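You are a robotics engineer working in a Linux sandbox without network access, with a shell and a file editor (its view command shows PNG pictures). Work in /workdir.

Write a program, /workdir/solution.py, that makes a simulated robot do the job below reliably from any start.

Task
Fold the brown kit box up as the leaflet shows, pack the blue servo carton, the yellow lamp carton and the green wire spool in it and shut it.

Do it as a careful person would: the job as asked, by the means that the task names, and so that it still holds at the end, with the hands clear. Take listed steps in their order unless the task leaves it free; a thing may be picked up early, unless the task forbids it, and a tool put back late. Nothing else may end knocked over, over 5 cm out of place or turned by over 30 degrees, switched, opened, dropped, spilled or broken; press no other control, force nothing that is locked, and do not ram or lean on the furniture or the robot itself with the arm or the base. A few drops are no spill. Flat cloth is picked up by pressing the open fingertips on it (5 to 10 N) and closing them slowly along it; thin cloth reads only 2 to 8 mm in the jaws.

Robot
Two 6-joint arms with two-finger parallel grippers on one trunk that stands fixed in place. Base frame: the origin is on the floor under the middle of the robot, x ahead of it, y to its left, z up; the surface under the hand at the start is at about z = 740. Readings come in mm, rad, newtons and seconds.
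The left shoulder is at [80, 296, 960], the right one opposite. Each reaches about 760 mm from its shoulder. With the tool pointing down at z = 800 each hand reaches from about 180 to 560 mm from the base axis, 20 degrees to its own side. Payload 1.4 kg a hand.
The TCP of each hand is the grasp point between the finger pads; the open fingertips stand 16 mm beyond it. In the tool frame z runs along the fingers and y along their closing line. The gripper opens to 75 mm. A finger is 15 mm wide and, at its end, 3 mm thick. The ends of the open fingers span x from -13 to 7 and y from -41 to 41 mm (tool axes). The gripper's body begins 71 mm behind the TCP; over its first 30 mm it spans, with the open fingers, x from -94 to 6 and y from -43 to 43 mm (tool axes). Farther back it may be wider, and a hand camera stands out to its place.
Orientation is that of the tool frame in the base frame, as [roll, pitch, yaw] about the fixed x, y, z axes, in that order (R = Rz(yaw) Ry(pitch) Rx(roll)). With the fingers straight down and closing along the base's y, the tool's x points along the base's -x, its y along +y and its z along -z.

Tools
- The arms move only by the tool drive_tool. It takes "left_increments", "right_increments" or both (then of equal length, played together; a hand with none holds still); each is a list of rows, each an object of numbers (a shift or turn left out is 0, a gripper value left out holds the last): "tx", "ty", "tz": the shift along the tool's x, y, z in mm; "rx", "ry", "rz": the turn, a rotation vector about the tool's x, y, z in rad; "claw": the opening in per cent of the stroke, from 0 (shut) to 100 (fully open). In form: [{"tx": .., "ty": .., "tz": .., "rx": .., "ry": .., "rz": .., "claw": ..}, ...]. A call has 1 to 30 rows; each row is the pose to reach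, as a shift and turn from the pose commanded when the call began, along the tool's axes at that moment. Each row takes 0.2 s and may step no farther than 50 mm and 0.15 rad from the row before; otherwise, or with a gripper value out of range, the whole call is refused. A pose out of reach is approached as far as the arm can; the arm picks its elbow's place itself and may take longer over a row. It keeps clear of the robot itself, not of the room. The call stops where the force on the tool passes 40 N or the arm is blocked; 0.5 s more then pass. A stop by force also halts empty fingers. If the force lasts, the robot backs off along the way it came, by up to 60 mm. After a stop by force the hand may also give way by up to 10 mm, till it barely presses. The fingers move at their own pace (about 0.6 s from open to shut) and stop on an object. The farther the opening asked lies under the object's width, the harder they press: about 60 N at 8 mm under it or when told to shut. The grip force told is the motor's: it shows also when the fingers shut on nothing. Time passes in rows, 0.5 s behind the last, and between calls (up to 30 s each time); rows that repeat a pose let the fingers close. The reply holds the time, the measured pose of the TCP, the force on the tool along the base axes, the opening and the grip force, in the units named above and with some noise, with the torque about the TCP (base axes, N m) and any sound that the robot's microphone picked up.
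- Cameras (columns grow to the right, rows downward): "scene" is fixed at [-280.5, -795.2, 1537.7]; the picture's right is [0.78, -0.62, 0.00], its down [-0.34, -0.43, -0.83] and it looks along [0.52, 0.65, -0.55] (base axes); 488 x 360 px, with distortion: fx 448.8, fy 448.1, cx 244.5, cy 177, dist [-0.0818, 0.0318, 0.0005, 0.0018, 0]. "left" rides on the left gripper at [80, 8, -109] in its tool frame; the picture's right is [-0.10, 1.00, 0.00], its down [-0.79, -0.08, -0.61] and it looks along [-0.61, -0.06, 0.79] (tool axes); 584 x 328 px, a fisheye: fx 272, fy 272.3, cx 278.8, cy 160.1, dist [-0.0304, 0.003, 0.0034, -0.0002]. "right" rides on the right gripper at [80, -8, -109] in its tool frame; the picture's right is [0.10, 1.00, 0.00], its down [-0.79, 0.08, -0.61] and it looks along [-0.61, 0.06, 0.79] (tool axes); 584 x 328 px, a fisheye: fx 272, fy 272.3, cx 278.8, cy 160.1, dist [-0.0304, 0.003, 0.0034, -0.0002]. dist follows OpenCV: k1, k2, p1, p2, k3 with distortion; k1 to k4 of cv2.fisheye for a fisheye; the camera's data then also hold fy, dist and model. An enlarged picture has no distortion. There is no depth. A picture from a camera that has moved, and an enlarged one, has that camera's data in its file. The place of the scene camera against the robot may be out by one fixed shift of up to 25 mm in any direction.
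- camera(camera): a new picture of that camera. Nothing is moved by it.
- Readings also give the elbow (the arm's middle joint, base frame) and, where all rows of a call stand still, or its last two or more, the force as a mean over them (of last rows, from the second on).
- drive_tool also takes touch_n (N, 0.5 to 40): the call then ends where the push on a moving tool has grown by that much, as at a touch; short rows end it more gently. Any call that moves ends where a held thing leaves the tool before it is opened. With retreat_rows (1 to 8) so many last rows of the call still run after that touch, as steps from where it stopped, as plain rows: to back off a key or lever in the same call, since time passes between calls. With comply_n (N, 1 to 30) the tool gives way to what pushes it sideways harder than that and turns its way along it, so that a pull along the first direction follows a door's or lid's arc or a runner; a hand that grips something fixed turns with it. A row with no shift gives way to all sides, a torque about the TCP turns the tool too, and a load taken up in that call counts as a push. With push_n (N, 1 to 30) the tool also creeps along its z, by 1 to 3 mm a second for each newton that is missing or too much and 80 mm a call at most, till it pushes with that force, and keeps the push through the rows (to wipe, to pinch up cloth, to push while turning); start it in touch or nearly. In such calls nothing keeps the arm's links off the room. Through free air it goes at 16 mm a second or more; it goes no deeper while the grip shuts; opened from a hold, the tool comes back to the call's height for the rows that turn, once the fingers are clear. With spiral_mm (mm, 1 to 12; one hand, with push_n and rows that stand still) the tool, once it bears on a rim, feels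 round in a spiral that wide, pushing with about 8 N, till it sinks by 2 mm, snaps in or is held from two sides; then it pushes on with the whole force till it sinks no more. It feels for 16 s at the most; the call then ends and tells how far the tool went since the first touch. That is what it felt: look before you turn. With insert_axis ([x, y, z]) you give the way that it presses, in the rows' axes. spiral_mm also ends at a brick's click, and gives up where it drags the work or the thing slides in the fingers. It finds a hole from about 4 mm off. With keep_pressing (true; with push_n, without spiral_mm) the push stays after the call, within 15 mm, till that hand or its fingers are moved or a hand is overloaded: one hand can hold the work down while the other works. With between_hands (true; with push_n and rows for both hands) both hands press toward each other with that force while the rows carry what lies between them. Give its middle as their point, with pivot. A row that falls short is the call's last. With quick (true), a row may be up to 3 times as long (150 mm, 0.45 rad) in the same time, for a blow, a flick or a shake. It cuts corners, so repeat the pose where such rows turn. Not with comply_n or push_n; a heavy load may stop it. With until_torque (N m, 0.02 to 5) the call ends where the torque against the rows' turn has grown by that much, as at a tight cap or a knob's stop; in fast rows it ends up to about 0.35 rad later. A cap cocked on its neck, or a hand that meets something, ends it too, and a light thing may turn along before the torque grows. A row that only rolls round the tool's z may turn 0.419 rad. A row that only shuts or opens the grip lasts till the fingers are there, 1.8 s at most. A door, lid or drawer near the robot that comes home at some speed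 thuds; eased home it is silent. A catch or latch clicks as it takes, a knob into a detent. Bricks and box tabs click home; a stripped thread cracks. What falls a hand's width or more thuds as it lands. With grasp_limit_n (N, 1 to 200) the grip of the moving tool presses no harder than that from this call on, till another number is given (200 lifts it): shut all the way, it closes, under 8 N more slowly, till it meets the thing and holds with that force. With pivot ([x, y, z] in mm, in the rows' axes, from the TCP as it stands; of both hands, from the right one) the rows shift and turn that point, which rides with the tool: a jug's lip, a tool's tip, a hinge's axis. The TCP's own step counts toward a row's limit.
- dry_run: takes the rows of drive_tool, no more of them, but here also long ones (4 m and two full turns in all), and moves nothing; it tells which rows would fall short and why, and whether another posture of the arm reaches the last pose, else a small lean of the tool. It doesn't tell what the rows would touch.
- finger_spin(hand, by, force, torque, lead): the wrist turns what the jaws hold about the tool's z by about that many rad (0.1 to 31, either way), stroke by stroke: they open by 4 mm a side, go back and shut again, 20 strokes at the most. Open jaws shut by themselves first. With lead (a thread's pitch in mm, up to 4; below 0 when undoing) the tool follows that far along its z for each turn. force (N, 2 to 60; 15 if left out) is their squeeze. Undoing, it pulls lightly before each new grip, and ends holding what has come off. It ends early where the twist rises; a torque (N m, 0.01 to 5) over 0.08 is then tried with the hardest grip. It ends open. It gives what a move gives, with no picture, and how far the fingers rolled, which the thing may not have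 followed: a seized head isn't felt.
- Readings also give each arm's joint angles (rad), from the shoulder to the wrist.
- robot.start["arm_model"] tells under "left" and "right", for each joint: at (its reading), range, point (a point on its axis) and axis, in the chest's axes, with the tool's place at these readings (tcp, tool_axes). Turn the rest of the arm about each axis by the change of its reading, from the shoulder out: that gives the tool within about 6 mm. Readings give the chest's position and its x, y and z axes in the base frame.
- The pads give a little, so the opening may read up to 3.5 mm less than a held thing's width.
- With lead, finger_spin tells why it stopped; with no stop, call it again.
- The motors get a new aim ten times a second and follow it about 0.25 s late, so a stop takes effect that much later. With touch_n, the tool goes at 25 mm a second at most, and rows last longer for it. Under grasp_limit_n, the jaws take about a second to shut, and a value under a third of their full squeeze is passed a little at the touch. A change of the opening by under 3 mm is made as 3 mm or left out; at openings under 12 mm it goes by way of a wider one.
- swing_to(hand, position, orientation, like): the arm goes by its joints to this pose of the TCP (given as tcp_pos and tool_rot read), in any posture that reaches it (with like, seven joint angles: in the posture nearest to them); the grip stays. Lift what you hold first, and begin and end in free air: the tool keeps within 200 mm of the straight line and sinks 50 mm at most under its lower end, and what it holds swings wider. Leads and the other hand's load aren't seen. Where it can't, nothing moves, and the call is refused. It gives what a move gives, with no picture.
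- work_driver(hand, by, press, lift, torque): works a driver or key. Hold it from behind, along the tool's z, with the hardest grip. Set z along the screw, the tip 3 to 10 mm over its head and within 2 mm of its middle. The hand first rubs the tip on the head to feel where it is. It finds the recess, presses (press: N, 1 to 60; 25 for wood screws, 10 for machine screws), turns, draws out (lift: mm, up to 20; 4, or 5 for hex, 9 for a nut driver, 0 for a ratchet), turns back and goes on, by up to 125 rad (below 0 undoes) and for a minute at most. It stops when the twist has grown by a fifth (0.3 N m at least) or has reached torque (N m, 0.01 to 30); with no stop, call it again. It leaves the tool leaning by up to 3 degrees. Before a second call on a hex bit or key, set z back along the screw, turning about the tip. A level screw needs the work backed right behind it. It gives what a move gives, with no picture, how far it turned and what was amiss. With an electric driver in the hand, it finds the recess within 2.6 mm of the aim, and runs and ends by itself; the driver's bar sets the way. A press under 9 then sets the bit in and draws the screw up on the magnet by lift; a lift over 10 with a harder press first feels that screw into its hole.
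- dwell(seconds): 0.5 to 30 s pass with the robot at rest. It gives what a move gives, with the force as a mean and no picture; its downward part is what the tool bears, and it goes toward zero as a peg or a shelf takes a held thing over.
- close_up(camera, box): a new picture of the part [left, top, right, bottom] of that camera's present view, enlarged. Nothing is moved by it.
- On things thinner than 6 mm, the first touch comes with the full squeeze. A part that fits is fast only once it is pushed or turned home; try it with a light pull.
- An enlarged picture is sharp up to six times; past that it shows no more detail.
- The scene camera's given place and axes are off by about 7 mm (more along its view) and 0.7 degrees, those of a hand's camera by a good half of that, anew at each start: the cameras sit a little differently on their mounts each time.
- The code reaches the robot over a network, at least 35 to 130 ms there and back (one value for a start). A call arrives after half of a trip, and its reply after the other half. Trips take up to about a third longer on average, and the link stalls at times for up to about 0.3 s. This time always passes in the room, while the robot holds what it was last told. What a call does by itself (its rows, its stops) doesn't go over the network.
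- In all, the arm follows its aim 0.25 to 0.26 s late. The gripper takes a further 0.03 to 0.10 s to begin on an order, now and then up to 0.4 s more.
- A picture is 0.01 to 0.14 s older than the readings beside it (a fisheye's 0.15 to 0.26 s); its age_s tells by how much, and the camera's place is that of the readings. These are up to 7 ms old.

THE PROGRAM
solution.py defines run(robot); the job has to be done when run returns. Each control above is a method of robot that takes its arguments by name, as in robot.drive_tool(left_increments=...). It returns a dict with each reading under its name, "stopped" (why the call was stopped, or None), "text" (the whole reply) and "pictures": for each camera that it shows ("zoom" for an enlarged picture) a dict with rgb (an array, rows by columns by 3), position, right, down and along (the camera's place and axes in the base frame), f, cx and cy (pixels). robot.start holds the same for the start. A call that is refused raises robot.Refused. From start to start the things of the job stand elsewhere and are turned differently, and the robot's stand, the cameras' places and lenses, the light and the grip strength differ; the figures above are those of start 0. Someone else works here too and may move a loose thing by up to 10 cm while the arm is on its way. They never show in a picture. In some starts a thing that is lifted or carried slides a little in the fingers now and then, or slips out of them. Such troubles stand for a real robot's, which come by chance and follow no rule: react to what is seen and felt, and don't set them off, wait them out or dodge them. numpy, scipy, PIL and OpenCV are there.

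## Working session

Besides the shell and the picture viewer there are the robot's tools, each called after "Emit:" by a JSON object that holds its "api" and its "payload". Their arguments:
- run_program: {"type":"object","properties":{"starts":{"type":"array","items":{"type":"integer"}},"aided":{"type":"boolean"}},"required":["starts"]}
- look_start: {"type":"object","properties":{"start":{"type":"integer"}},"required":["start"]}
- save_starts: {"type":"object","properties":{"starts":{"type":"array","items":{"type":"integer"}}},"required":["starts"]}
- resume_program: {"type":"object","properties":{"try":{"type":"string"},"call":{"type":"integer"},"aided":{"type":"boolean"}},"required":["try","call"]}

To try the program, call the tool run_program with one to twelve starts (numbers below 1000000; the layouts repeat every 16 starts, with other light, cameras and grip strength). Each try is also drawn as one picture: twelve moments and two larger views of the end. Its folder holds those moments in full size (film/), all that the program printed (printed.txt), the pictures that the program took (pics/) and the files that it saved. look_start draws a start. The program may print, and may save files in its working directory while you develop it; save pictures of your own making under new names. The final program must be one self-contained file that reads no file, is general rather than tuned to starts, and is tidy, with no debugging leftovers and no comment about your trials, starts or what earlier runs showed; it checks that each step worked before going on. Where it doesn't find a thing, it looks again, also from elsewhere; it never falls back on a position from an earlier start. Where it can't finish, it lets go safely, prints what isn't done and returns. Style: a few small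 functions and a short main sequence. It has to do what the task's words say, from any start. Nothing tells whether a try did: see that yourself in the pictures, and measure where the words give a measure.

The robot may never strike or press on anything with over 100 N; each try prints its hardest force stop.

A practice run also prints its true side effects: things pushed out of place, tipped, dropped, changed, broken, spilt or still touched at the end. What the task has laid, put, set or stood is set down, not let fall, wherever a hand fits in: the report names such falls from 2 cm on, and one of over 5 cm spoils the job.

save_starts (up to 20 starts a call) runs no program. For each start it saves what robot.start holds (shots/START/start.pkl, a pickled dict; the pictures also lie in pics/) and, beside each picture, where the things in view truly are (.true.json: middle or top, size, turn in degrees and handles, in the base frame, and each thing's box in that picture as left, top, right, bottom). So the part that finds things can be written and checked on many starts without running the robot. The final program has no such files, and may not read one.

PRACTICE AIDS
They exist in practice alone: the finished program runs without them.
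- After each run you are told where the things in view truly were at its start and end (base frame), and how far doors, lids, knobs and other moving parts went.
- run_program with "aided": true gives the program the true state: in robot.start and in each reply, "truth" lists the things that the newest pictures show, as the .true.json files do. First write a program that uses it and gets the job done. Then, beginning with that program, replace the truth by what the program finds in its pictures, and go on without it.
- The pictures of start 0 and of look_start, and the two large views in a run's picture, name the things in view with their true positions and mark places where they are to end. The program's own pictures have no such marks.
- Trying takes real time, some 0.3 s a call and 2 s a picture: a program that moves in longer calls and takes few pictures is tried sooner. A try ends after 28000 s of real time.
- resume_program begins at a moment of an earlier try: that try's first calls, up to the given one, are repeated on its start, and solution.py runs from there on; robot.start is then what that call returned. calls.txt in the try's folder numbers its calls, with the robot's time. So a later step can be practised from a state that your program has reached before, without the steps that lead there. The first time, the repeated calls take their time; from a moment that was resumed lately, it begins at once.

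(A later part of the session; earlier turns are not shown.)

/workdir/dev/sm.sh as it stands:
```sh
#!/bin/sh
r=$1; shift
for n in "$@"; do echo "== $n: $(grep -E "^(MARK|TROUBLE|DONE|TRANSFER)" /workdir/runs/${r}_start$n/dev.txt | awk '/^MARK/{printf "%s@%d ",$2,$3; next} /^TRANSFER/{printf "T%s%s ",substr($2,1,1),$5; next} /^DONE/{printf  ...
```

Emit:
{"api": "run_program", "payload": {"starts": [10,30,20,14,8,17,25,28,19,23,18,27], "aided": true}}

```text
start 10: the program ran to its end; ended at 1645 s after 757 calls; force stops 0; side effects: none; picture: runs/074_start10/film.png
truly, at the start (base frame, mm): brown kit box middle [427.0, -77.0, 741.0], turned 147.0 degrees; blue servo carton middle [511.0, 313.0, 751.0], turned -129.0 degrees; brown kit box inside top [426.0, -79.0, 743.0], turned 147.0 degrees; yellow lamp carton middle [604.0, 153.0, 750.0], turned 167.0 degrees; green wire spool middle [429.0, 167.0, 751.0], turned 92.0 degrees; brown kit box right back ear middle [273.0, -102.0, 741.0], turned to 0.0 degrees (shut 90.0, open 0.0); brown kit box right side middle [330.0, -14.0, 741.0], turned to 0.0 degrees (shut 90.0, open 0.0); brown kit box back wall middle [369.0, -166.0, 741.0], turned to -0.0 degrees (shut 90.0, open 0.0); brown kit box right lid wing middle [224.0, -194.0, 741.0], turned to 0.0 degrees (shut 90.0, open 0.0); brown kit box lid middle [314.0, -250.0, 741.0], turned to 0.0 degrees (shut 90.0, open 0.0); brown kit box right front ear middle [389.0, 76.0, 741.0], turned to -0.0 degrees (shut 90.0, open 0.0); brown kit box front wall middle [485.0, 11.0, 741.0], turned to -0.0 degrees (shut 90.0, open 0.0); brown kit box left back ear middle [466.0, -229.0, 741.0], turned to 0.0 degrees (shut 90.0, open 0.0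); brown kit box left side middle [523.0, -141.0, 741.0], turned to 0.0 degrees (shut 90.0, open 0.0); brown kit box wall top middle [500.0, 34.0, 741.0], turned to -0.0 degrees (shut 90.0, open 0.0); brown kit box left lid wing middle [400.0, -310.0, 741.0], turned to 0.0 degrees (shut 90.0, open 0.0)
truly, at the end (base frame, mm): brown kit box middle [408.0, -19.0, 741.0], turned 175.0 degrees; brown kit box inside top [408.0, -20.0, 743.0], turned 175.0 degrees; yellow lamp carton middle [368.0, -43.0, 753.0], turned 130.0 degrees; green wire spool middle [410.0, 14.0, 754.0], turned 19.0 degrees; brown kit box right back ear middle [337.0, -91.0, 766.0], turned to 89.5 degrees (shut 90.0, open 0.0); brown kit box back wall middle [401.0, -101.0, 766.0], turned to 87.5 degrees (shut 90.0, open 0.0); brown kit box right front ear middle [353.0, 65.0, 766.0], turned to 89.6 degrees (shut 90.0, open 0.0); brown kit box wall top middle [415.0, 59.0, 790.0], turned to 89.1 degrees (shut 90.0, open 0.0); brown kit box front wall middle [415.0, 63.0, 766.0], turned to 89.4 degrees (shut 90.0, open 0.0); brown kit box inner wall middle [415.0, 56.0, 766.0], turned to 90.0 degrees (shut 90.0, open 0.0)
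truly, parts that move: brown kit box right back ear turns from 90 (shut) to 0 (open) degrees: 0 at the start, -70 to 162 on the way, 89.5 at the end; brown kit box right side turns from 90 (shut) to 0 (open) degrees: 0 at the start, 0 to 158.2 on the way, 89.5 at the end; brown kit box back wall turns from 90 (shut) to 0 (open) degrees: -0 at the start, -0.3 to 90.5 on the way, 87.5 at the end; brown kit box right lid wing turns from 90 (shut) to 0 (open) degrees: 0 at the start, -0.3 to 150 on the way, 88 at the end; brown kit box lid turns from 90 (shut) to 0 (open) degrees: 0 at the start, -0.5 to 94.2 on the way, 94.2 at the end; brown kit box right front ear turns from 90 (shut) to 0 (open) degrees: -0 at the start, -65.4 to 161.5 on the way, 89.6 at the end; brown kit box front wall turns from 90 (shut) to 0 (open) degrees: -0 at the start, -2.2 to 90.9 on the way, 89.4 at the end; brown kit box left back ear turns from 90 (shut) to 0 (open) degrees: 0 at the start, -74.5 to 153.1 on the way, 89.4 at the end

start 30: the program ran to its end; ended at 2008 s after 950 calls; force stops 1, the hardest at 40 N; side effects: none; picture: runs/074_start30/film.png
truly, at the start (base frame, mm): brown kit box middle [446.0, 89.0, 741.0], turned 163.0 degrees; blue servo carton middle [598.0, 291.0, 751.0], turned 156.0 degrees; brown kit box inside top [445.0, 87.0, 743.0], turned 163.0 degrees; yellow lamp carton middle [733.0, 261.0, 750.0], turned 98.0 degrees; green wire spool middle [669.0, 389.0, 751.0], turned 15.0 degrees; brown kit box right back ear middle [304.0, 23.0, 741.0], turned to 0.0 degrees (shut 90.0, open 0.0); brown kit box right lid wing middle [282.0, -79.0, 741.0], turned to 0.0 degrees (shut 90.0, open 0.0); brown kit box right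 side middle [335.0, 124.0, 741.0], turned to -0.0 degrees (shut 90.0, open 0.0); brown kit box back wall middle [414.0, -12.0, 741.0], turned to -0.0 degrees (shut 90.0, open 0.0); brown kit box right front ear middle [368.0, 226.0, 741.0], turned to -0.0 degrees (shut 90.0, open 0.0); brown kit box lid middle [384.0, -108.0, 741.0], turned to -0.0 degrees (shut 90.0, open 0.0); brown kit box inner wall middle [494.0, 241.0, 741.0], turned to 0.0 degrees (shut 90.0, open 0.0); brown kit box wall top middle [486.0, 216.0, 741.0], turned to -0.0 degrees (shut 90.0, open 0.0); brown kit box lid flap middle [355.0, -200.0, 741.0], turned to 0.0 degrees (shut 90.0, open 0.0); brown kit box front wall middle [478.0, 190.0, 741.0], turned to -0.0 degrees (shut 90.0, open 0.0); brown kit box left lid wing middle [483.0, -143.0, 741.0], turned to 0.0 degrees (shut 90.0, open 0.0)
truly, at the end (base frame, mm): brown kit box middle [406.0, -8.0, 741.0], turned 175.0 degrees; brown kit box inside top [406.0, -10.0, 743.0], turned 175.0 degrees; brown kit box back wall middle [399.0, -90.0, 766.0], turned to 87.4 degrees (shut 90.0, open 0.0); brown kit box right front ear middle [351.0, 76.0, 766.0], turned to 89.6 degrees (shut 90.0, open 0.0); folded orange t-shirt middle [41.0, 688.0, 771.0], turned 1.0 degrees; folded orange t-shirt middle [38.0, 680.0, 750.0], turned -1.0 degrees; brown kit box wall top middle [413.0, 70.0, 789.0], turned to 91.3 degrees (shut 90.0, open 0.0); brown kit box front wall middle [414.0, 73.0, 766.0], turned to 89.4 degrees (shut 90.0, open 0.0); brown kit box inner wall middle [413.0, 66.0, 766.0], turned to 87.8 degrees (shut 90.0, open 0.0); brown kit box lid flap middle [413.0, 62.0, 767.0], turned to 86.0 degrees (shut 90.0, open 0.0)
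truly, parts that move: brown kit box right back ear turns from 90 (shut) to 0 (open) degrees: 0 at the start, -74.6 to 159.5 on the way, 89.4 at the end; brown kit box right lid wing turns from 90 (shut) to 0 (open) degrees: 0 at the start, 0 to 152.3 on the way, 88.8 at the end; brown kit box right side turns from 90 (shut) to 0 (open) degrees: -0 at the start, -0 to 159.6 on the way, 89.4 at the end; brown kit box back wall turns from 90 (shut) to 0 (open) degrees: -0 at the start, -0.5 to 90.6 on the way, 87.4 at the end; brown kit box right front ear turns from 90 (shut) to 0 (open) degrees: -0 at the start, -74.6 to 160.5 on the way, 89.6 at the end; brown kit box lid turns from 90 (shut) to 0 (open) degrees: -0 at the start, -0.3 to 93.7 on the way, 93.7 at the end; brown kit box inner wall turns from 90 (shut) to 0 (open) degrees: 0 at the start, -0.4 to 108.7 on the way, 87.8 at the end; brown kit box wall top turns from 90 (shut) to 0 (open) degrees: -0 at the start, -0.1 to 98.5 on the way, 91.3 at the end

start 20: the program ran to its end; ended at 2748 s after 1539 calls; force stops 0; side effects: kb wire on the floor; picture: runs/074_start20/film.png
truly, at the start (base frame, mm): brown kit box middle [353.0, -169.0, 741.0], turned 99.0 degrees; blue servo carton middle [555.0, 88.0, 751.0], turned 178.0 degrees; brown kit box inside top [351.0, -170.0, 743.0], turned 99.0 degrees; yellow lamp carton middle [606.0, -60.0, 750.0], turned -84.0 degrees; green wire spool middle [462.0, 25.0, 751.0], turned 73.0 degrees; brown kit box back wall middle [248.0, -185.0, 741.0], turned to -0.0 degrees (shut 90.0, open 0.0); brown kit box left side middle [370.0, -284.0, 741.0], turned to 0.0 degrees (shut 90.0, open 0.0); brown kit box front wall middle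 [457.0, -153.0, 741.0], turned to -0.0 degrees (shut 90.0, open 0.0); brown kit box left back ear middle [266.0, -299.0, 741.0], turned to 0.0 degrees (shut 90.0, open 0.0); brown kit box right side middle [335.0, -55.0, 741.0], turned to 0.0 degrees (shut 90.0, open 0.0); brown kit box wall top middle [484.0, -149.0, 741.0], turned to -0.0 degrees (shut 90.0, open 0.0); brown kit box left front ear middle [476.0, -267.0, 741.0], turned to -0.0 degrees (shut 90.0, open 0.0); brown kit box right back ear middle [231.0, -71.0, 741.0], turned to 0.0 degrees (shut 90.0, open 0.0); brown kit box inner wall middle [511.0, -145.0, 741.0], turned to 0.0 degrees (shut 90.0, open 0.0); brown kit box right front ear middle [441.0, -39.0, 741.0], turned to -0.0 degrees (shut 90.0, open 0.0); brown kit box lid middle [149.0, -201.0, 741.0], turned to 0.0 degrees (shut 90.0, open 0.0)
truly, at the end (base frame, mm): brown kit box middle [336.0, -172.0, 742.0], turned 135.0 degrees; blue servo carton middle [574.0, 136.0, 751.0], turned 120.0 degrees; brown kit box inside top [335.0, -173.0, 743.0], turned 135.0 degrees; yellow lamp carton middle [606.0, -60.0, 750.0], turned -84.0 degrees; green wire spool middle [220.0, 376.0, 11.0], turned 97.0 degrees; brown kit box right front ear middle [344.0, -72.0, 768.0], turned to 93.9 degrees (shut 90.0, open 0.0); brown kit box right side middle [270.0, -105.0, 766.0], turned to 84.2 degrees (shut 90.0, open 0.0); brown kit box front wall middle [411.0, -97.0, 742.0], turned to -0.0 degrees (shut 90.0, open 0.0); brown kit box wall top middle [430.0, -78.0, 742.0], turned to 0.0 degrees (shut 90.0, open 0.0); brown kit box inner wall middle [450.0, -59.0, 742.0], turned to -0.0 degrees (shut 90.0, open 0.0); brown kit box right back ear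 middle [188.0, -162.0, 764.0], turned to -41.2 degrees (shut 90.0, open 0.0); brown kit box left side middle [403.0, -239.0, 765.0], turned to 82.5 degrees (shut 90.0, open 0.0); brown kit box left front ear middle [487.0, -179.0, 763.0], turned to -35.3 degrees (shut 90.0, open 0.0); brown kit box left back ear middle [330.0, -274.0, 769.0], turned to 92.6 degrees (shut 90.0, open 0.0); brown kit box back wall middle [261.0, -247.0, 742.0], turned to 0.1 degrees (shut 90.0, open 0.0); brown kit box right lid wing middle [114.0, -245.0, 742.0], turned to 0.3 degrees (shut 90.0, open 0.0)
truly, parts that move: brown kit box back wall turns from 90 (shut) to 0 (open) degrees: -0 at the start, -0.8 to 0.2 on the way, 0.1 at the end; brown kit box left side turns from 90 (shut) to 0 (open) degrees: 0 at the start, 0 to 160.9 on the way, 82.5 at the end; brown kit box front wall turns from 90 (shut) to 0 (open) degrees: -0 at the start, -0 to 0.4 on the way, -0 at the end; brown kit box left back ear turns from 90 (shut) to 0 (open) degrees: 0 at the start, -78.5 to 156.8 on the way, 92.6 at the end; brown kit box right side turns from 90 (shut) to 0 (open) degrees: 0 at the start, 0 to 159.8 on the way, 84.2 at the end; brown kit box wall top turns from 90 (shut) to 0 (open) degrees: -0 at the start, -0 to -0 on the way, 0 at the end; brown kit box left front ear turns from 90 (shut) to 0 (open) degrees: -0 at the start, -78.6 to -0 on the way, -35.3 at the end; brown kit box right back ear turns from 90 (shut) to 0 (open) degrees: 0 at the start, -75 to 0.1 on the way, -41.2 at the end

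start 14: the program ran to its end; ended at 1739 s after 822 calls; force stops 0; side effects: none; picture: runs/074_start14/film.png
truly, at the start (base frame, mm): brown kit box middle [446.0, 89.0, 741.0], turned 163.0 degrees; blue servo carton middle [598.0, 291.0, 751.0], turned 156.0 degrees; brown kit box inside top [445.0, 87.0, 743.0], turned 163.0 degrees; yellow lamp carton middle [733.0, 261.0, 750.0], turned 98.0 degrees; green wire spool middle [669.0, 389.0, 751.0], turned 15.0 degrees; brown kit box right back ear middle [304.0, 23.0, 741.0], turned to 0.0 degrees (shut 90.0, open 0.0); brown kit box right lid wing middle [282.0, -79.0, 741.0], turned to 0.0 degrees (shut 90.0, open 0.0); brown kit box right front ear middle [368.0, 226.0, 741.0], turned to -0.0 degrees (shut 90.0, open 0.0); brown kit box right side middle [335.0, 124.0, 741.0], turned to -0.0 degrees (shut 90.0, open 0.0); brown kit box back wall middle [414.0, -12.0, 741.0], turned to -0.0 degrees (shut 90.0, open 0.0); brown kit box lid middle [384.0, -108.0, 741.0], turned to -0.0 degrees (shut 90.0, open 0.0); brown kit box inner wall middle [494.0, 241.0, 741.0], turned to 0.0 degrees (shut 90.0, open 0.0); brown kit box wall top middle [486.0, 216.0, 741.0], turned to -0.0 degrees (shut 90.0, open 0.0); brown kit box front wall middle [478.0, 190.0, 741.0], turned to -0.0 degrees (shut 90.0, open 0.0); brown kit box lid flap middle [355.0, -200.0, 741.0], turned to 0.0 degrees (shut 90.0, open 0.0); brown kit box left lid wing middle [483.0, -143.0, 741.0], turned to 0.0 degrees (shut 90.0, open 0.0)
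truly, at the end (base frame, mm): brown kit box middle [406.0, -4.0, 741.0], turned 175.0 degrees; brown kit box inside top [406.0, -6.0, 743.0], turned 175.0 degrees; brown kit box right back ear middle [334.0, -77.0, 765.0], turned to 89.4 degrees (shut 90.0, open 0.0); brown kit box back wall middle [398.0, -87.0, 766.0], turned to 87.4 degrees (shut 90.0, open 0.0); brown kit box right front ear middle [351.0, 79.0, 766.0], turned to 89.6 degrees (shut 90.0, open 0.0); folded orange t-shirt middle [41.0, 688.0, 771.0], turned 1.0 degrees; folded orange t-shirt middle [38.0, 680.0, 750.0], turned -1.0 degrees; brown kit box wall top middle [413.0, 74.0, 789.0], turned to 94.6 degrees (shut 90.0, open 0.0); brown kit box front wall middle [413.0, 77.0, 766.0], turned to 89.4 degrees (shut 90.0, open 0.0); brown kit box inner wall middle [413.0, 70.0, 765.0], turned to 84.5 degrees (shut 90.0, open 0.0)
truly, parts that move: brown kit box right back ear turns from 90 (shut) to 0 (open) degrees: 0 at the start, -73.4 to 155.1 on the way, 89.4 at the end; brown kit box right lid wing turns from 90 (shut) to 0 (open) degrees: 0 at the start, 0 to 151 on the way, 88.3 at the end; brown kit box right front ear turns from 90 (shut) to 0 (open) degrees: -0 at the start, -73.4 to 152.1 on the way, 89.6 at the end; brown kit box right side turns from 90 (shut) to 0 (open) degrees: -0 at the start, -0 to 159.3 on the way, 90 at the end; brown kit box back wall turns from 90 (shut) to 0 (open) degrees: -0 at the start, -0.6 to 90.5 on the way, 87.4 at the end; brown kit box lid turns from 90 (shut) to 0 (open) degrees: -0 at the start, -0.3 to 93.8 on the way, 93.8 at the end; brown kit box inner wall turns from 90 (shut) to 0 (open) degrees: 0 at the start, 0 to 110.3 on the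 way, 84.5 at the end; brown kit box wall top turns from 90 (shut) to 0 (open) degrees: -0 at the start, -0 to 97.7 on the way, 94.6 at the end

start 8: the program ran to its end; ended at 2539 s after 1126 calls; force stops 0; side effects: none; picture: runs/074_start8/film.png
truly, at the start (base frame, mm): brown kit box middle [351.0, -79.0, 741.0], turned 173.0 degrees; blue servo carton middle [587.0, 241.0, 751.0], turned -69.0 degrees; brown kit box inside top [351.0, -81.0, 743.0], turned 173.0 degrees; yellow lamp carton middle [341.0, 196.0, 750.0], turned 100.0 degrees; green wire spool middle [387.0, 321.0, 751.0], turned 171.0 degrees; brown kit box right side middle [236.0, -66.0, 741.0], turned to 0.0 degrees (shut 90.0, open 0.0); brown kit box right front ear middle [249.0, 41.0, 741.0], turned to -0.0 degrees (shut 90.0, open 0.0); brown kit box right back ear middle [224.0, -170.0, 741.0], turned to 0.0 degrees (shut 90.0, open 0.0); brown kit box front wall middle [363.0, 26.0, 741.0], turned to -0.0 degrees (shut 90.0, open 0.0); brown kit box inner wall middle [369.0, 80.0, 741.0], turned to 0.0 degrees (shut 90.0, open 0.0); brown kit box wall top middle [366.0, 53.0, 741.0], turned to -0.0 degrees (shut 90.0, open 0.0); brown kit box back wall middle [339.0, -184.0, 741.0], turned to -0.0 degrees (shut 90.0, open 0.0); brown kit box left side middle [466.0, -93.0, 741.0], turned to 0.0 degrees (shut 90.0, open 0.0); brown kit box left front ear middle [478.0, 14.0, 741.0], turned to -0.0 degrees (shut 90.0, open 0.0); brown kit box right lid wing middle [222.0, -275.0, 741.0], turned to 0.0 degrees (shut 90.0, open 0.0); brown kit box left back ear middle [453.0, -197.0, 741.0], turned to 0.0 degrees (shut 90.0, open 0.0)
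truly, at the end (base frame, mm): brown kit box middle [393.0, -15.0, 741.0], turned 176.0 degrees; brown kit box inside top [393.0, -17.0, 743.0], turned 176.0 degrees; brown kit box back wall middle [387.0, -98.0, 766.0], turned to 87.5 degrees (shut 90.0, open 0.0); brown kit box right front ear middle [336.0, 67.0, 766.0], turned to 89.6 degrees (shut 90.0, open 0.0); brown kit box wall top middle [398.0, 63.0, 790.0], turned to 88.6 degrees (shut 90.0, open 0.0); brown kit box front wall middle [398.0, 67.0, 766.0], turned to 89.4 degrees (shut 90.0, open 0.0); brown kit box inner wall middle [398.0, 59.0, 766.0], turned to 90.5 degrees (shut 90.0, open 0.0); brown kit box lid flap middle [397.0, 55.0, 766.0], turned to 85.8 degrees (shut 90.0, open 0.0)
truly, parts that move: brown kit box right side turns from 90 (shut) to 0 (open) degrees: 0 at the start, 0 to 160.1 on the way, 89.4 at the end; brown kit box right front ear turns from 90 (shut) to 0 (open) degrees: -0 at the start, -76 to 159.7 on the way, 89.6 at the end; brown kit box right back ear turns from 90 (shut) to 0 (open) degrees: 0 at the start, -75.9 to 150.3 on the way, 89.4 at the end; brown kit box front wall turns from 90 (shut) to 0 (open) degrees: -0 at the start, -0.2 to 91.3 on the way, 89.4 at the end; brown kit box inner wall turns from 90 (shut) to 0 (open) degrees: 0 at the start, -0.1 to 109.9 on the way, 90.5 at the end; brown kit box wall top turns from 90 (shut) to 0 (open) degrees: -0 at the start, -0 to 99 on the way, 88.6 at the end; brown kit box back wall turns from 90 (shut) to 0 (open) degrees: -0 at the start, -9.2 to 90.6 on the way, 87.5 at the end; brown kit box left side turns from 90 (shut) to 0 (open) degrees: 0 at the start, 0 to 159.1 on the way, 89.4 at the end

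start 17: the program ran to its end; ended at 1685 s after 855 calls; force stops 0; side effects: none; picture: runs/074_start17/film.png
truly, at the start (base frame, mm): brown kit box middle [490.0, -44.0, 741.0], turned 172.0 degrees; blue servo carton middle [516.0, 226.0, 751.0], turned -73.0 degrees; brown kit box inside top [489.0, -46.0, 743.0], turned 172.0 degrees; yellow lamp carton middle [592.0, 302.0, 750.0], turned 87.0 degrees; green wire spool middle [703.0, 174.0, 751.0], turned 74.0 degrees; brown kit box right back ear middle [360.0, -132.0, 741.0], turned to 0.0 degrees (shut 90.0, open 0.0); brown kit box right side middle [375.0, -27.0, 741.0], turned to 0.0 degrees (shut 90.0, open 0.0); folded orange t-shirt middle [41.0, 588.0, 771.0], turned 1.0 degrees; brown kit box right lid wing middle [355.0, -236.0, 741.0], turned to 0.0 degrees (shut 90.0, open 0.0); folded orange t-shirt middle [38.0, 580.0, 750.0], turned -1.0 degrees; brown kit box right front ear middle [391.0, 79.0, 741.0], turned to -0.0 degrees (shut 90.0, open 0.0); brown kit box back wall middle [474.0, -149.0, 741.0], turned to -0.0 degrees (shut 90.0, open 0.0); brown kit box lid middle [460.0, -248.0, 741.0], turned to 0.0 degrees (shut 90.0, open 0.0); brown kit box front wall middle [505.0, 60.0, 741.0], turned to -0.0 degrees (shut 90.0, open 0.0); brown kit box wall top middle [509.0, 88.0, 741.0], turned to -0.0 degrees (shut 90.0, open 0.0); brown kit box inner wall middle [513.0, 114.0, 741.0], turned to 0.0 degrees (shut 90.0, open 0.0)
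truly, at the end (base frame, mm): brown kit box middle [405.0, -10.0, 741.0], turned 174.0 degrees; brown kit box inside top [405.0, -12.0, 743.0], turned 174.0 degrees; brown kit box back wall middle [397.0, -92.0, 766.0], turned to 87.5 degrees (shut 90.0, open 0.0); brown kit box wall top middle [413.0, 68.0, 790.0], turned to 88.9 degrees (shut 90.0, open 0.0); brown kit box front wall middle [414.0, 71.0, 766.0], turned to 89.4 degrees (shut 90.0, open 0.0); brown kit box left back ear middle [462.0, -95.0, 766.0], turned to 89.5 degrees (shut 90.0, open 0.0); brown kit box inner wall middle [413.0, 64.0, 766.0], turned to 90.2 degrees (shut 90.0, open 0.0)
truly, parts that move: brown kit box right back ear turns from 90 (shut) to 0 (open) degrees: 0 at the start, -79.2 to 165.5 on the way, 89.6 at the end; brown kit box right side turns from 90 (shut) to 0 (open) degrees: 0 at the start, 0 to 160 on the way, 91.6 at the end; brown kit box right lid wing turns from 90 (shut) to 0 (open) degrees: 0 at the start, 0 to 153.1 on the way, 89.4 at the end; brown kit box right front ear turns from 90 (shut) to 0 (open) degrees: -0 at the start, -75.6 to 162.4 on the way, 89.6 at the end; brown kit box back wall turns from 90 (shut) to 0 (open) degrees: -0 at the start, -1 to 90.8 on the way, 87.5 at the end; brown kit box lid turns from 90 (shut) to 0 (open) degrees: 0 at the start, -0.3 to 94.4 on the way, 94.4 at the end; brown kit box front wall turns from 90 (shut) to 0 (open) degrees: -0 at the start, -0.2 to 91.2 on the way, 89.4 at the end; brown kit box wall top turns from 90 (shut) to 0 (open) degrees: -0 at the start, -0 to 98.5 on the way, 88.9 at the end

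start 25: the program ran to its end; ended at 1726 s after 790 calls; force stops 2, the hardest at 40 N; side effects: none; picture: runs/074_start25/film.png
truly, at the start (base frame, mm): brown kit box middle [470.0, -26.0, 741.0], turned -171.0 degrees; blue servo carton middle [461.0, 300.0, 751.0], turned 50.0 degrees; brown kit box inside top [470.0, -27.0, 743.0], turned -171.0 degrees; yellow lamp carton middle [625.0, 320.0, 750.0], turned 55.0 degrees; green wire spool middle [596.0, 184.0, 751.0], turned -4.0 degrees; brown kit box right side middle [355.0, -43.0, 741.0], turned to 0.0 degrees (shut 90.0, open 0.0); brown kit box right front ear middle [339.0, 63.0, 741.0], turned to -0.0 degrees (shut 90.0, open 0.0); brown kit box right back ear middle [372.0, -147.0, 741.0], turned to 0.0 degrees (shut 90.0, open 0.0); brown kit box front wall middle [453.0, 79.0, 741.0], turned to -0.0 degrees (shut 90.0, open 0.0); brown kit box wall top middle [449.0, 106.0, 741.0], turned to -0.0 degrees (shut 90.0, open 0.0); brown kit box back wall middle [486.0, -130.0, 741.0], turned to -0.0 degrees (shut 90.0, open 0.0); brown kit box inner wall middle [445.0, 133.0, 741.0], turned to 0.0 degrees (shut 90.0, open 0.0); brown kit box right lid wing middle [398.0, -249.0, 741.0], turned to 0.0 degrees (shut 90.0, open 0.0); brown kit box lid middle [502.0, -229.0, 741.0], turned to 0.0 degrees (shut 90.0, open 0.0); brown kit box left side middle [584.0, -8.0, 741.0], turned to 0.0 degrees (shut 90.0, open 0.0); brown kit box left front ear middle [567.0, 99.0, 741.0], turned to -0.0 degrees (shut 90.0, open 0.0)
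truly, at the end (base frame, mm): brown kit box middle [394.0, -65.0, 741.0], turned -175.0 degrees; blue servo carton middle [436.0, -85.0, 754.0], turned 31.0 degrees; brown kit box inside top [394.0, -67.0, 743.0], turned -175.0 degrees; yellow lamp carton middle [361.0, -100.0, 753.0], turned -53.0 degrees; green wire spool middle [385.0, -37.0, 754.0], turned -31.0 degrees; brown kit box right lid wing middle [313.0, -143.0, 850.0], turned to 87.5 degrees (shut 90.0, open 0.0); brown kit box lid middle [402.0, -154.0, 853.0], turned to 55.0 degrees (shut 90.0, open 0.0); brown kit box lid flap middle [398.0, -113.0, 932.0], turned to 53.6 degrees (shut 90.0, open 0.0); brown kit box right back ear middle [337.0, -150.0, 766.0], turned to 88.2 degrees (shut 90.0, open 0.0); folded orange t-shirt middle [41.0, 588.0, 771.0], turned 1.0 degrees; brown kit box back wall middle [403.0, -161.0, 761.0], turned to 52.1 degrees (shut 90.0, open 0.0); brown kit box left lid wing middle [487.0, -127.0, 850.0], turned to 88.3 degrees (shut 90.0, open 0.0); brown kit box right side middle [302.0, -74.0, 766.0], turned to 89.1 degrees (shut 90.0, open 0.0); brown kit box left back ear middle [465.0, -138.0, 766.0], turned to 89.4 degrees (shut 90.0, open 0.0)
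truly, parts that move: brown kit box right side turns from 90 (shut) to 0 (open) degrees: 0 at the start, 0 to 160.4 on the way, 89.1 at the end; brown kit box right front ear turns from 90 (shut) to 0 (open) degrees: -0 at the start, -76.9 to 157.5 on the way, 89.6 at the end; brown kit box right back ear turns from 90 (shut) to 0 (open) degrees: 0 at the start, -76.8 to 163.6 on the way, 88.2 at the end; brown kit box front wall turns from 90 (shut) to 0 (open) degrees: -0 at the start, -0.1 to 91.4 on the way, 89.4 at the end; brown kit box wall top turns from 90 (shut) to 0 (open) degrees: -0 at the start, -0 to 98.2 on the way, 88.5 at the end; brown kit box back wall turns from 90 (shut) to 0 (open) degrees: -0 at the start, -0.4 to 90.6 on the way, 52.1 at the end; brown kit box inner wall turns from 90 (shut) to 0 (open) degrees: 0 at the start, 0 to 112.4 on the way, 90.6 at the end; brown kit box right lid wing turns from 90 (shut) to 0 (open) degrees: 0 at the start, 0 to 148.8 on the way, 87.5 at the end

start 28: the program ran to its end; ended at 1667 s after 781 calls; force stops 0; side effects: none; picture: runs/074_start28/film.png
truly, at the start (base frame, mm): brown kit box middle [358.0, -133.0, 741.0], turned -166.0 degrees; blue servo carton middle [625.0, 207.0, 751.0], turned -106.0 degrees; brown kit box inside top [358.0, -135.0, 743.0], turned -166.0 degrees; yellow lamp carton middle [576.0, 294.0, 750.0], turned -143.0 degrees; green wire spool middle [429.0, 101.0, 751.0], turned -101.0 degrees; brown kit box front wall middle [333.0, -30.0, 741.0], turned to -0.0 degrees (shut 90.0, open 0.0); brown kit box right side middle [245.0, -160.0, 741.0], turned to 0.0 degrees (shut 90.0, open 0.0); brown kit box wall top middle [326.0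, -4.0, 741.0], turned to -0.0 degrees (shut 90.0, open 0.0); brown kit box right front ear middle [220.0, -56.0, 741.0], turned to -0.0 degrees (shut 90.0, open 0.0); brown kit box inner wall middle [320.0, 23.0, 741.0], turned to 0.0 degrees (shut 90.0, open 0.0); brown kit box back wall middle [383.0, -236.0, 741.0], turned to -0.0 degrees (shut 90.0, open 0.0); brown kit box left side middle [470.0, -106.0, 741.0], turned to 0.0 degrees (shut 90.0, open 0.0); brown kit box right back ear middle [271.0, -262.0, 741.0], turned to 0.0 degrees (shut 90.0, open 0.0); brown kit box left front ear middle [445.0, -1.0, 741.0], turned to -0.0 degrees (shut 90.0, open 0.0); brown kit box left back ear middle [495.0, -208.0, 741.0], turned to 0.0 degrees (shut 90.0, open 0.0); brown kit box lid middle [407.0, -333.0, 741.0], turned to 0.0 degrees (shut 90.0, open 0.0)
truly, at the end (base frame, mm): brown kit box middle [409.0, -12.0, 741.0], turned 175.0 degrees; blue servo carton middle [452.0, -43.0, 754.0], turned -129.0 degrees; brown kit box inside top [409.0, -14.0, 743.0], turned 175.0 degrees; yellow lamp carton middle [371.0, -39.0, 753.0], turned 126.0 degrees; brown kit box right back ear middle [337.0, -84.0, 766.0], turned to 89.4 degrees (shut 90.0, open 0.0); brown kit box back wall middle [401.0, -94.0, 766.0], turned to 87.5 degrees (shut 90.0, open 0.0); brown kit box wall top middle [416.0, 66.0, 790.0], turned to 81.2 degrees (shut 90.0, open 0.0); folded orange t-shirt middle [-59.0, 588.0, 771.0], turned 1.0 degrees; brown kit box front wall middle [417.0, 70.0, 766.0], turned to 89.5 degrees (shut 90.0, open 0.0); brown kit box left back ear middle [466.0, -96.0, 766.0], turned to 89.5 degrees (shut 90.0, open 0.0); brown kit box inner wall middle [416.0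, 62.0, 767.0], turned to 97.8 degrees (shut 90.0, open 0.0); folded orange t-shirt middle [-63.0, 580.0, 750.0], turned -1.0 degrees; brown kit box lid flap middle [416.0, 58.0, 766.0], turned to 85.7 degrees (shut 90.0, open 0.0)
truly, parts that move: brown kit box front wall turns from 90 (shut) to 0 (open) degrees: -0 at the start, -0.2 to 90.9 on the way, 89.5 at the end; brown kit box right side turns from 90 (shut) to 0 (open) degrees: 0 at the start, 0 to 159.8 on the way, 89.5 at the end; brown kit box wall top turns from 90 (shut) to 0 (open) degrees: -0 at the start, -0 to 98.5 on the way, 81.2 at the end; brown kit box right front ear turns from 90 (shut) to 0 (open) degrees: -0 at the start, -75 to 163.1 on the way, 89.6 at the end; brown kit box inner wall turns from 90 (shut) to 0 (open) degrees: 0 at the start, -1.1 to 110.3 on the way, 97.8 at the end; brown kit box back wall turns from 90 (shut) to 0 (open) degrees: -0 at the start, -0.8 to 90.7 on the way, 87.5 at the end; brown kit box left side turns from 90 (shut) to 0 (open) degrees: 0 at the start, 0 to 160.5 on the way, 89.4 at the end; brown kit box right back ear turns from 90 (shut) to 0 (open) degrees: 0 at the start, -74.9 to 164.4 on the way, 89.4 at the end

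start 19: the program ran to its end; ended at 1602 s after 811 calls; force stops 0; side effects: none; picture: runs/074_start19/film.png
truly, at the start (base frame, mm): brown kit box middle [404.0, -113.0, 741.0], turned 167.0 degrees; blue servo carton middle [562.0, 172.0, 751.0], turned -151.0 degrees; brown kit box inside top [404.0, -115.0, 743.0], turned 167.0 degrees; yellow lamp carton middle [562.0, 286.0, 750.0], turned 54.0 degrees; green wire spool middle [420.0, 173.0, 751.0], turned -69.0 degrees; brown kit box right side middle [292.0, -87.0, 741.0], turned to 0.0 degrees (shut 90.0, open 0.0); brown kit box right front ear middle [317.0, 18.0, 741.0], turned to -0.0 degrees (shut 90.0, open 0.0); brown kit box right back ear middle [268.0, -189.0, 741.0], turned to 0.0 degrees (shut 90.0, open 0.0); brown kit box front wall middle [429.0, -10.0, 741.0], turned to -0.0 degrees (shut 90.0, open 0.0); brown kit box back wall middle [380.0, -216.0, 741.0], turned to -0.0 degrees (shut 90.0, open 0.0); brown kit box wall top middle [435.0, 16.0, 741.0], turned to -0.0 degrees (shut 90.0, open 0.0); brown kit box inner wall middle [441.0, 43.0, 741.0], turned to 0.0 degrees (shut 90.0, open 0.0); brown kit box right lid wing middle [254.0, -293.0, 741.0], turned to 0.0 degrees (shut 90.0, open 0.0); brown kit box lid middle [357.0, -314.0, 741.0], turned to 0.0 degrees (shut 90.0, open 0.0); brown kit box left side middle [517.0, -140.0, 741.0], turned to 0.0 degrees (shut 90.0, open 0.0); brown kit box left front ear middle [542.0, -35.0, 741.0], turned to -0.0 degrees (shut 90.0, open 0.0)
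truly, at the end (base frame, mm): brown kit box middle [415.0, -26.0, 741.0], turned 171.0 degrees; blue servo carton middle [562.0, 172.0, 751.0], turned -151.0 degrees; brown kit box inside top [415.0, -28.0, 743.0], turned 171.0 degrees; yellow lamp carton middle [562.0, 286.0, 750.0], turned 54.0 degrees; green wire spool middle [420.0, 173.0, 751.0], turned -69.0 degrees; brown kit box right back ear middle [341.0, -92.0, 765.0], turned to 94.2 degrees (shut 90.0, open 0.0); brown kit box inner wall middle [429.0, 62.0, 795.0], turned to 72.5 degrees (shut 90.0, open 0.0); brown kit box right side middle [326.0, -13.0, 766.0], turned to 91.3 degrees (shut 90.0, open 0.0); brown kit box wall top middle [432.0, 84.0, 783.0], turned to 34.2 degrees (shut 90.0, open 0.0); brown kit box right front ear middle [366.0, 61.0, 765.0], turned to 89.4 degrees (shut 90.0, open 0.0); brown kit box back wall middle [400.0, -131.0, 742.0], turned to 0.1 degrees (shut 90.0, open 0.0); brown kit box front wall middle [430.0, 69.0, 761.0], turned to 52.5 degrees (shut 90.0, open 0.0); brown kit box left back ear middle [467.0, -111.0, 765.0], turned to 93.7 degrees (shut 90.0, open 0.0); brown kit box left front ear middle [488.0, 42.0, 765.0], turned to 89.5 degrees (shut 90.0, open 0.0); brown kit box left side middle [505.0, -40.0, 766.0], turned to 91.8 degrees (shut 90.0, open 0.0); brown kit box lid middle [385.0, -230.0, 742.0], turned to -0.2 degrees (shut 90.0, open 0.0)
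truly, parts that move: brown kit box right side turns from 90 (shut) to 0 (open) degrees: 0 at the start, 0 to 154.4 on the way, 91.3 at the end; brown kit box right front ear turns from 90 (shut) to 0 (open) degrees: -0 at the start, -52.3 to 160.9 on the way, 89.4 at the end; brown kit box right back ear turns from 90 (shut) to 0 (open) degrees: 0 at the start, -57.7 to 161.6 on the way, 94.2 at the end; brown kit box front wall turns from 90 (shut) to 0 (open) degrees: -0 at the start, -0.1 to 91.5 on the way, 52.5 at the end; brown kit box back wall turns from 90 (shut) to 0 (open) degrees: -0 at the start, -0.5 to 0.5 on the way, 0.1 at the end; brown kit box wall top turns from 90 (shut) to 0 (open) degrees: -0 at the start, -0 to 68.1 on the way, 34.2 at the end; brown kit box inner wall turns from 90 (shut) to 0 (open) degrees: 0 at the start, -1.3 to 122.2 on the way, 72.5 at the end; brown kit box right lid wing turns from 90 (shut) to 0 (open) degrees: 0 at the start, 0 to 0.1 on the way, 0 at the end

start 23: the program ran to its end; ended at 1950 s after 910 calls; force stops 2, the hardest at 40 N; side effects: none; picture: runs/074_start23/film.png
truly, at the start (base frame, mm): brown kit box middle [428.0, -64.0, 741.0], turned 141.0 degrees; blue servo carton middle [525.0, 281.0, 751.0], turned -162.0 degrees; brown kit box inside top [426.0, -66.0, 743.0], turned 141.0 degrees; yellow lamp carton middle [551.0, 189.0, 750.0], turned -81.0 degrees; green wire spool middle [699.0, 155.0, 751.0], turned -24.0 degrees; brown kit box right back ear middle [272.0, -74.0, 741.0], turned to 0.0 degrees (shut 90.0, open 0.0); brown kit box back wall middle [361.0, -147.0, 741.0], turned to -0.0 degrees (shut 90.0, open 0.0); brown kit box right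 side middle [337.0, 8.0, 741.0], turned to 0.0 degrees (shut 90.0, open 0.0); brown kit box right lid wing middle [214.0, -162.0, 741.0], turned to 0.0 degrees (shut 90.0, open 0.0); brown kit box lid middle [298.0, -225.0, 741.0], turned to -0.0 degrees (shut 90.0, open 0.0); brown kit box left back ear middle [452.0, -219.0, 741.0], turned to 0.0 degrees (shut 90.0, open 0.0); brown kit box right front ear middle [405.0, 92.0, 741.0], turned to -0.0 degrees (shut 90.0, open 0.0); brown kit box left side middle [518.0, -137.0, 741.0], turned to 0.0 degrees (shut 90.0, open 0.0); brown kit box front wall middle [494.0, 18.0, 741.0], turned to -0.0 degrees (shut 90.0, open 0.0); brown kit box left lid wing middle [379.0, -294.0, 741.0], turned to 0.0 degrees (shut 90.0, open 0.0); brown kit box lid flap middle [238.0, -300.0, 741.0], turned to 0.0 degrees (shut 90.0, open 0.0)
truly, at the end (base frame, mm): brown kit box middle [408.0, -12.0, 741.0], turned 174.0 degrees; blue servo carton middle [443.0, -46.0, 754.0], turned 104.0 degrees; brown kit box inside top [408.0, -14.0, 743.0], turned 174.0 degrees; yellow lamp carton middle [361.0, -30.0, 753.0], turned -74.0 degrees; brown kit box right back ear middle [335.0, -83.0, 766.0], turned to 89.5 degrees (shut 90.0, open 0.0); brown kit box back wall middle [399.0, -94.0, 766.0], turned to 87.4 degrees (shut 90.0, open 0.0); brown kit box right front ear middle [355.0, 73.0, 766.0], turned to 89.6 degrees (shut 90.0, open 0.0); brown kit box wall top middle [417.0, 66.0, 790.0], turned to 80.8 degrees (shut 90.0, open 0.0); brown kit box front wall middle [417.0, 69.0, 766.0], turned to 89.5 degrees (shut 90.0, open 0.0); brown kit box inner wall middle [416.0, 62.0, 767.0], turned to 98.3 degrees (shut 90.0, open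 0.0); brown kit box lid flap middle [416.0, 57.0, 767.0], turned to 86.1 degrees (shut 90.0, open 0.0)
truly, parts that move: brown kit box right back ear turns from 90 (shut) to 0 (open) degrees: 0 at the start, -74.2 to 166.1 on the way, 89.5 at the end; brown kit box back wall turns from 90 (shut) to 0 (open) degrees: -0 at the start, -1.6 to 90.7 on the way, 87.4 at the end; brown kit box right side turns from 90 (shut) to 0 (open) degrees: 0 at the start, 0 to 159.5 on the way, 89.3 at the end; brown kit box right lid wing turns from 90 (shut) to 0 (open) degrees: 0 at the start, 0 to 150.7 on the way, 88.1 at the end; brown kit box lid turns from 90 (shut) to 0 (open) degrees: -0 at the start, -0.4 to 93.6 on the way, 93.6 at the end; brown kit box left back ear turns from 90 (shut) to 0 (open) degrees: 0 at the start, -65.2 to 161.7 on the way, 89.5 at the end; brown kit box right front ear turns from 90 (shut) to 0 (open) degrees: -0 at the start, -74.3 to 162.4 on the way, 89.6 at the end; brown kit box left side turns from 90 (shut) to 0 (open) degrees: 0 at the start, 0 to 158.7 on the way, 89.3 at the end

start 18: the program ran to its end; ended at 1573 s after 702 calls; force stops 1, the hardest at 40 N; side effects: none; picture: runs/074_start18/film.png
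truly, at the start (base frame, mm): brown kit box middle [414.0, -106.0, 741.0], turned -162.0 degrees; blue servo carton middle [397.0, 198.0, 751.0], turned -97.0 degrees; brown kit box inside top [414.0, -108.0, 743.0], turned -162.0 degrees; yellow lamp carton middle [583.0, 174.0, 750.0], turned 151.0 degrees; green wire spool middle [484.0, 276.0, 751.0], turned 77.0 degrees; brown kit box right side middle [303.0, -141.0, 741.0], turned to 0.0 degrees (shut 90.0, open 0.0); brown kit box right front ear middle [271.0, -38.0, 741.0], turned to -0.0 degrees (shut 90.0, open 0.0); brown kit box right back ear middle [335.0, -241.0, 741.0], turned to 0.0 degrees (shut 90.0, open 0.0); brown kit box front wall middle [382.0, -5.0, 741.0], turned to -0.0 degrees (shut 90.0, open 0.0); brown kit box wall top middle [374.0, 21.0, 741.0], turned to -0.0 degrees (shut 90.0, open 0.0); brown kit box back wall middle [446.0, -207.0, 741.0], turned to -0.0 degrees (shut 90.0, open 0.0); brown kit box inner wall middle [366.0, 47.0, 741.0], turned to 0.0 degrees (shut 90.0, open 0.0); brown kit box left side middle [524.0, -71.0, 741.0], turned to 0.0 degrees (shut 90.0, open 0.0); brown kit box left front ear middle [492.0, 31.0, 741.0], turned to -0.0 degrees (shut 90.0, open 0.0); brown kit box right lid wing middle [376.0, -338.0, 741.0], turned to 0.0 degrees (shut 90.0, open 0.0); brown kit box left back ear middle [556.0, -172.0, 741.0], turned to 0.0 degrees (shut 90.0, open 0.0)
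truly, at the end (base frame, mm): brown kit box middle [442.0, -19.0, 742.0], turned -162.0 degrees; blue servo carton middle [397.0, 198.0, 751.0], turned -97.0 degrees; brown kit box inside top [443.0, -20.0, 743.0], turned -162.0 degrees; yellow lamp carton middle [583.0, 174.0, 750.0], turned 151.0 degrees; green wire spool middle [484.0, 276.0, 751.0], turned 77.0 degrees; brown kit box right front ear middle [307.0, 44.0, 766.0], turned to -38.5 degrees (shut 90.0, open 0.0); brown kit box front wall middle [410.0, 82.0, 742.0], turned to 0.0 degrees (shut 90.0, open 0.0); brown kit box wall top middle [401.0, 108.0, 742.0], turned to 0.0 degrees (shut 90.0, open 0.0); brown kit box inner wall middle [393.0, 134.0, 742.0], turned to -0.0 degrees (shut 90.0, open 0.0); brown kit box right side middle [356.0, -47.0, 766.0], turned to 91.1 degrees (shut 90.0, open 0.0); brown kit box left front ear middle [519.0, 119.0, 742.0], turned to 0.3 degrees (shut 90.0, open 0.0); brown kit box left side middle [553.0, 17.0, 742.0], turned to 0.2 degrees (shut 90.0, open 0.0); brown kit box right back ear middle [370.0, -146.0, 766.0], turned to -38.7 degrees (shut 90.0, open 0.0); brown kit box back wall middle [475.0, -119.0, 742.0], turned to -0.0 degrees (shut 90.0, open 0.0); brown kit box left back ear middle [585.0, -83.0, 742.0], turned to 0.5 degrees (shut 90.0, open 0.0); brown kit box lid middle [506.0, -215.0, 741.0], turned to 0.0 degrees (shut 90.0, open 0.0)
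truly, parts that move: brown kit box right side turns from 90 (shut) to 0 (open) degrees: 0 at the start, 0 to 158.9 on the way, 91.1 at the end; brown kit box right front ear turns from 90 (shut) to 0 (open) degrees: -0 at the start, -72.4 to -0 on the way, -38.5 at the end; brown kit box right back ear turns from 90 (shut) to 0 (open) degrees: 0 at the start, -72.3 to 0.1 on the way, -38.7 at the end; brown kit box front wall turns from 90 (shut) to 0 (open) degrees: -0 at the start, -0 to 0.5 on the way, 0 at the end; brown kit box wall top turns from 90 (shut) to 0 (open) degrees: -0 at the start, -0.1 to -0 on the way, 0 at the end; brown kit box back wall turns from 90 (shut) to 0 (open) degrees: -0 at the start, -0.3 to 0.2 on the way, -0 at the end; brown kit box inner wall turns from 90 (shut) to 0 (open) degrees: 0 at the start, -0.1 to 0 on the way, -0 at the end; brown kit box left side turns from 90 (shut) to 0 (open) degrees: 0 at the start, 0 to 1.2 on the way, 0.2 at the end

start 27: the program ran to its end; ended at 1984 s after 917 calls; force stops 0; side effects: none; picture: runs/074_start27/film.png
truly, at the start (base frame, mm): brown kit box middle [454.0, -115.0, 741.0], turned 175.0 degrees; blue servo carton middle [437.0, 182.0, 751.0], turned 101.0 degrees; brown kit box inside top [454.0, -117.0, 743.0], turned 175.0 degrees; yellow lamp carton middle [548.0, 289.0, 750.0], turned 94.0 degrees; green wire spool middle [694.0, 224.0, 751.0], turned 87.0 degrees; brown kit box right side middle [339.0, -106.0, 741.0], turned to 0.0 degrees (shut 90.0, open 0.0); brown kit box right front ear middle [348.0, 2.0, 741.0], turned to -0.0 degrees (shut 90.0, open 0.0); brown kit box right back ear middle [331.0, -210.0, 741.0], turned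 to 0.0 degrees (shut 90.0, open 0.0); brown kit box front wall middle [463.0, -9.0, 741.0], turned to -0.0 degrees (shut 90.0, open 0.0); brown kit box wall top middle [465.0, 18.0, 741.0], turned to -0.0 degrees (shut 90.0, open 0.0); brown kit box back wall middle [446.0, -220.0, 741.0], turned to -0.0 degrees (shut 90.0, open 0.0); brown kit box inner wall middle [467.0, 45.0, 741.0], turned to 0.0 degrees (shut 90.0, open 0.0); brown kit box right lid wing middle [332.0, -315.0, 741.0], turned to 0.0 degrees (shut 90.0, open 0.0); brown kit box left side middle [570.0, -124.0, 741.0], turned to 0.0 degrees (shut 90.0, open 0.0); brown kit box lid middle [438.0, -320.0, 741.0], turned to 0.0 degrees (shut 90.0, open 0.0); brown kit box left front ear middle [578.0, -17.0, 741.0], turned to -0.0 degrees (shut 90.0, open 0.0)
truly, at the end (base frame, mm): brown kit box middle [406.0, -15.0, 741.0], turned 173.0 degrees; blue servo carton middle [443.0, -44.0, 754.0], turned -141.0 degrees; brown kit box inside top [406.0, -17.0, 743.0], turned 173.0 degrees; yellow lamp carton middle [367.0, -47.0, 753.0], turned 115.0 degrees; folded orange t-shirt middle [-9.0, 588.0, 771.0], turned 1.0 degrees; brown kit box right back ear middle [332.0, -85.0, 766.0], turned to 89.4 degrees (shut 90.0, open 0.0); brown kit box back wall middle [396.0, -97.0, 766.0], turned to 87.4 degrees (shut 90.0, open 0.0); brown kit box right front ear middle [353.0, 70.0, 766.0], turned to 89.6 degrees (shut 90.0, open 0.0); brown kit box wall top middle [415.0, 63.0, 789.0], turned to 92.2 degrees (shut 90.0, open 0.0); brown kit box left back ear middle [461.0, -100.0, 766.0], turned to 89.4 degrees (shut 90.0, open 0.0); brown kit box front wall middle [415.0, 66.0, 766.0], turned to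 89.4 degrees (shut 90.0, open 0.0); brown kit box inner wall middle [414.0, 59.0, 766.0], turned to 86.9 degrees (shut 90.0, open 0.0)
truly, parts that move: brown kit box right side turns from 90 (shut) to 0 (open) degrees: 0 at the start, 0 to 160.4 on the way, 89.5 at the end; brown kit box right front ear turns from 90 (shut) to 0 (open) degrees: -0 at the start, -77 to 159.6 on the way, 89.6 at the end; brown kit box right back ear turns from 90 (shut) to 0 (open) degrees: 0 at the start, -76.9 to 164.8 on the way, 89.4 at the end; brown kit box front wall turns from 90 (shut) to 0 (open) degrees: -0 at the start, -1.9 to 90.7 on the way, 89.4 at the end; brown kit box wall top turns from 90 (shut) to 0 (open) degrees: -0 at the start, -0.1 to 98.4 on the way, 92.2 at the end; brown kit box back wall turns from 90 (shut) to 0 (open) degrees: -0 at the start, -1.7 to 90.6 on the way, 87.4 at the end; brown kit box inner wall turns from 90 (shut) to 0 (open) degrees: 0 at the start, -1.3 to 109.5 on the way, 86.9 at the end; brown kit box right lid wing turns from 90 (shut) to 0 (open) degrees: 0 at the start, 0 to 150.3 on the way, 87.8 at the end
```

```bash
cd /workdir/dev; ./sm.sh 074 10 30 20 14 8 17 25 28 19 23 18 27; grep -c ASTRAY ../runs/074_start*/dev.txt
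```

```text
== 10: surveyed@94 Tg0.52 Ty-0.16 Tb-0.63 [the work is out of reach] sides@492 pried@942 front@1057 raised@1161 wings@1447 Tb-1.75 Ty-0.67 Tg0.35 packed@1581 DONE end@1645 
== 30: surveyed@95 sides@782 pried@1210 front@1308 raised@1485 wings@1759 Tb-1.22 Ty-5.84 Ty-2.65 Ty-0.86 Tg-0.34 packed@1945 DONE end@2008 
== 20: surveyed@84 sides@252 [the box is not where it was] Tg-2.14 [the green wire spool is nowhere to be se] Tg-2.51 [the green wire spool is nowhere to be se] Tg-2.33 [the green wire spool is nowhere to be se] Tg-2.4 [the green wire spool is nowhere to be se] Tg-2.01 [the green wire spool is nowhere to be se] [folding the right back ear] Tg-2.56 [the green wire spool is nowhere to be se] Tg-1.14 [the green wire spool is nowhere to be se] Tg-2.41 [the green wire spool is nowhere to be se] Tg-2.23 [the green wire spool is nowhere to be se] Tg-1.67 [the green wire spool is nowhere to be se] [folding the right back ear] Tg-1.55 [the green wire spool is nowhere to be se] Tg-2.58 [the green wire spool is nowhere to be se] Tg-2.22 [the green wire spool is nowhere to be se] Tg-2.13 [the green wire spool is nowhere to be se] Tg-1.75 [the green wire spool is nowhere to be se] [folding the right back ear] Tg-2.62 [the green wire spool is nowhere to be se] Tg-2.33 [the green wire spool is nowhere to be se] Tg-2.45 [the green wire spool is nowhere to be se] Tg-1.81 [the green wire spool is nowhere to be se] Tg-3.06 [the green wire spool is nowhere to be se] [folding the right back ear] Tg-1.99 [the green wire spool is nowhere to be se] Tg-1.63 [the green wire spool is nowhere to be se] Tg-2.39 [the green wire spool is nowhere to be se] Tg-2.97 [the green wire spool is nowhere to be se] Tg-2.81 [the green wire spool is nowhere to be se] [folding the right back ear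] [locking the front wall] end@2747 
== 14: surveyed@95 Tb-0.23 sides@603 pried@933 front@1089 raised@1200 [the holding hand came down on something] wings@1484 Tb-1.06 Ty-5.45 Ty-2.78 Ty-0.61 Tg-0.37 packed@1675 DONE end@1738 
== 8: surveyed@94 Ty0.49 Tg0.54 Tb-0.37 [the work is out of reach] [the work is out of reach] [the work is out of reach] [the work is out of reach] [the work is out of reach] [the work is out of reach] [the work is out of reach] [the work is out of reach] [the work is out of reach] [the work is out of reach] [the work is out of reach] sides@1061 pried@1622 pried@1744 front@1886 raised@2018 wings@2325 Tb-1.16 Ty-0.64 Tg0.54 packed@2476 DONE end@2538 
== 17: surveyed@91 sides@345 pried@775 pried@902 front@995 raised@1145 wings@1416 Tb-1.49 Ty-1.81 [the yellow lamp carton could not be carr] Ty-1.39 Tg-1.52 packed@1622 DONE end@1684 
== 25: surveyed@95 Tg0.08 Tb0.23 [the work is out of reach] sides@619 pried@1012 front@1123 raised@1257 wings@1503 Tb-1.31 Ty-1.43 Tg0.45 packed@1648 DONE end@1725 
== 28: surveyed@93 Tg0.57 sides@475 pried@943 front@1030 raised@1175 wings@1457 Tb-2.29 Ty-0.86 Tg0.49 packed@1601 DONE end@1667 
== 19: surveyed@94 sides@382 pried@925 pried@1066 pried@1198 pried@1286 pried@1377 pried@1509 [locking the front wall] end@1602 
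== 23: surveyed@97 sides@417 [lifting the inner wall] pried@970 front@1104 Ty0.28 Tb0.21 Tg-1.19 [the work is out of reach] raised@1457 wings@1741 Tb-1.38 Ty-0.79 Tg-0.18 packed@1886 DONE end@1949 
== 18: surveyed@90 [raising the sides] end@1572 
== 27: surveyed@93 sides@693 pried@1175 front@1323 raised@1436 [the holding hand came down on something] wings@1736 Tb-1.7 Ty-0.38 Ty-1.14 Tg-0.61 packed@1923 DONE end@1984 
../runs/074_start10/dev.txt:1
../runs/074_start14/dev.txt:2
../runs/074_start17/dev.txt:0
../runs/074_start18/dev.txt:1
../runs/074_start19/dev.txt:1
../runs/074_start20/dev.txt:1
../runs/074_start23/dev.txt:0
../runs/074_start25/dev.txt:2
../runs/074_start27/dev.txt:3
../runs/074_start28/dev.txt:0
../runs/074_start30/dev.txt:1
../runs/074_start8/dev.txt:0
```

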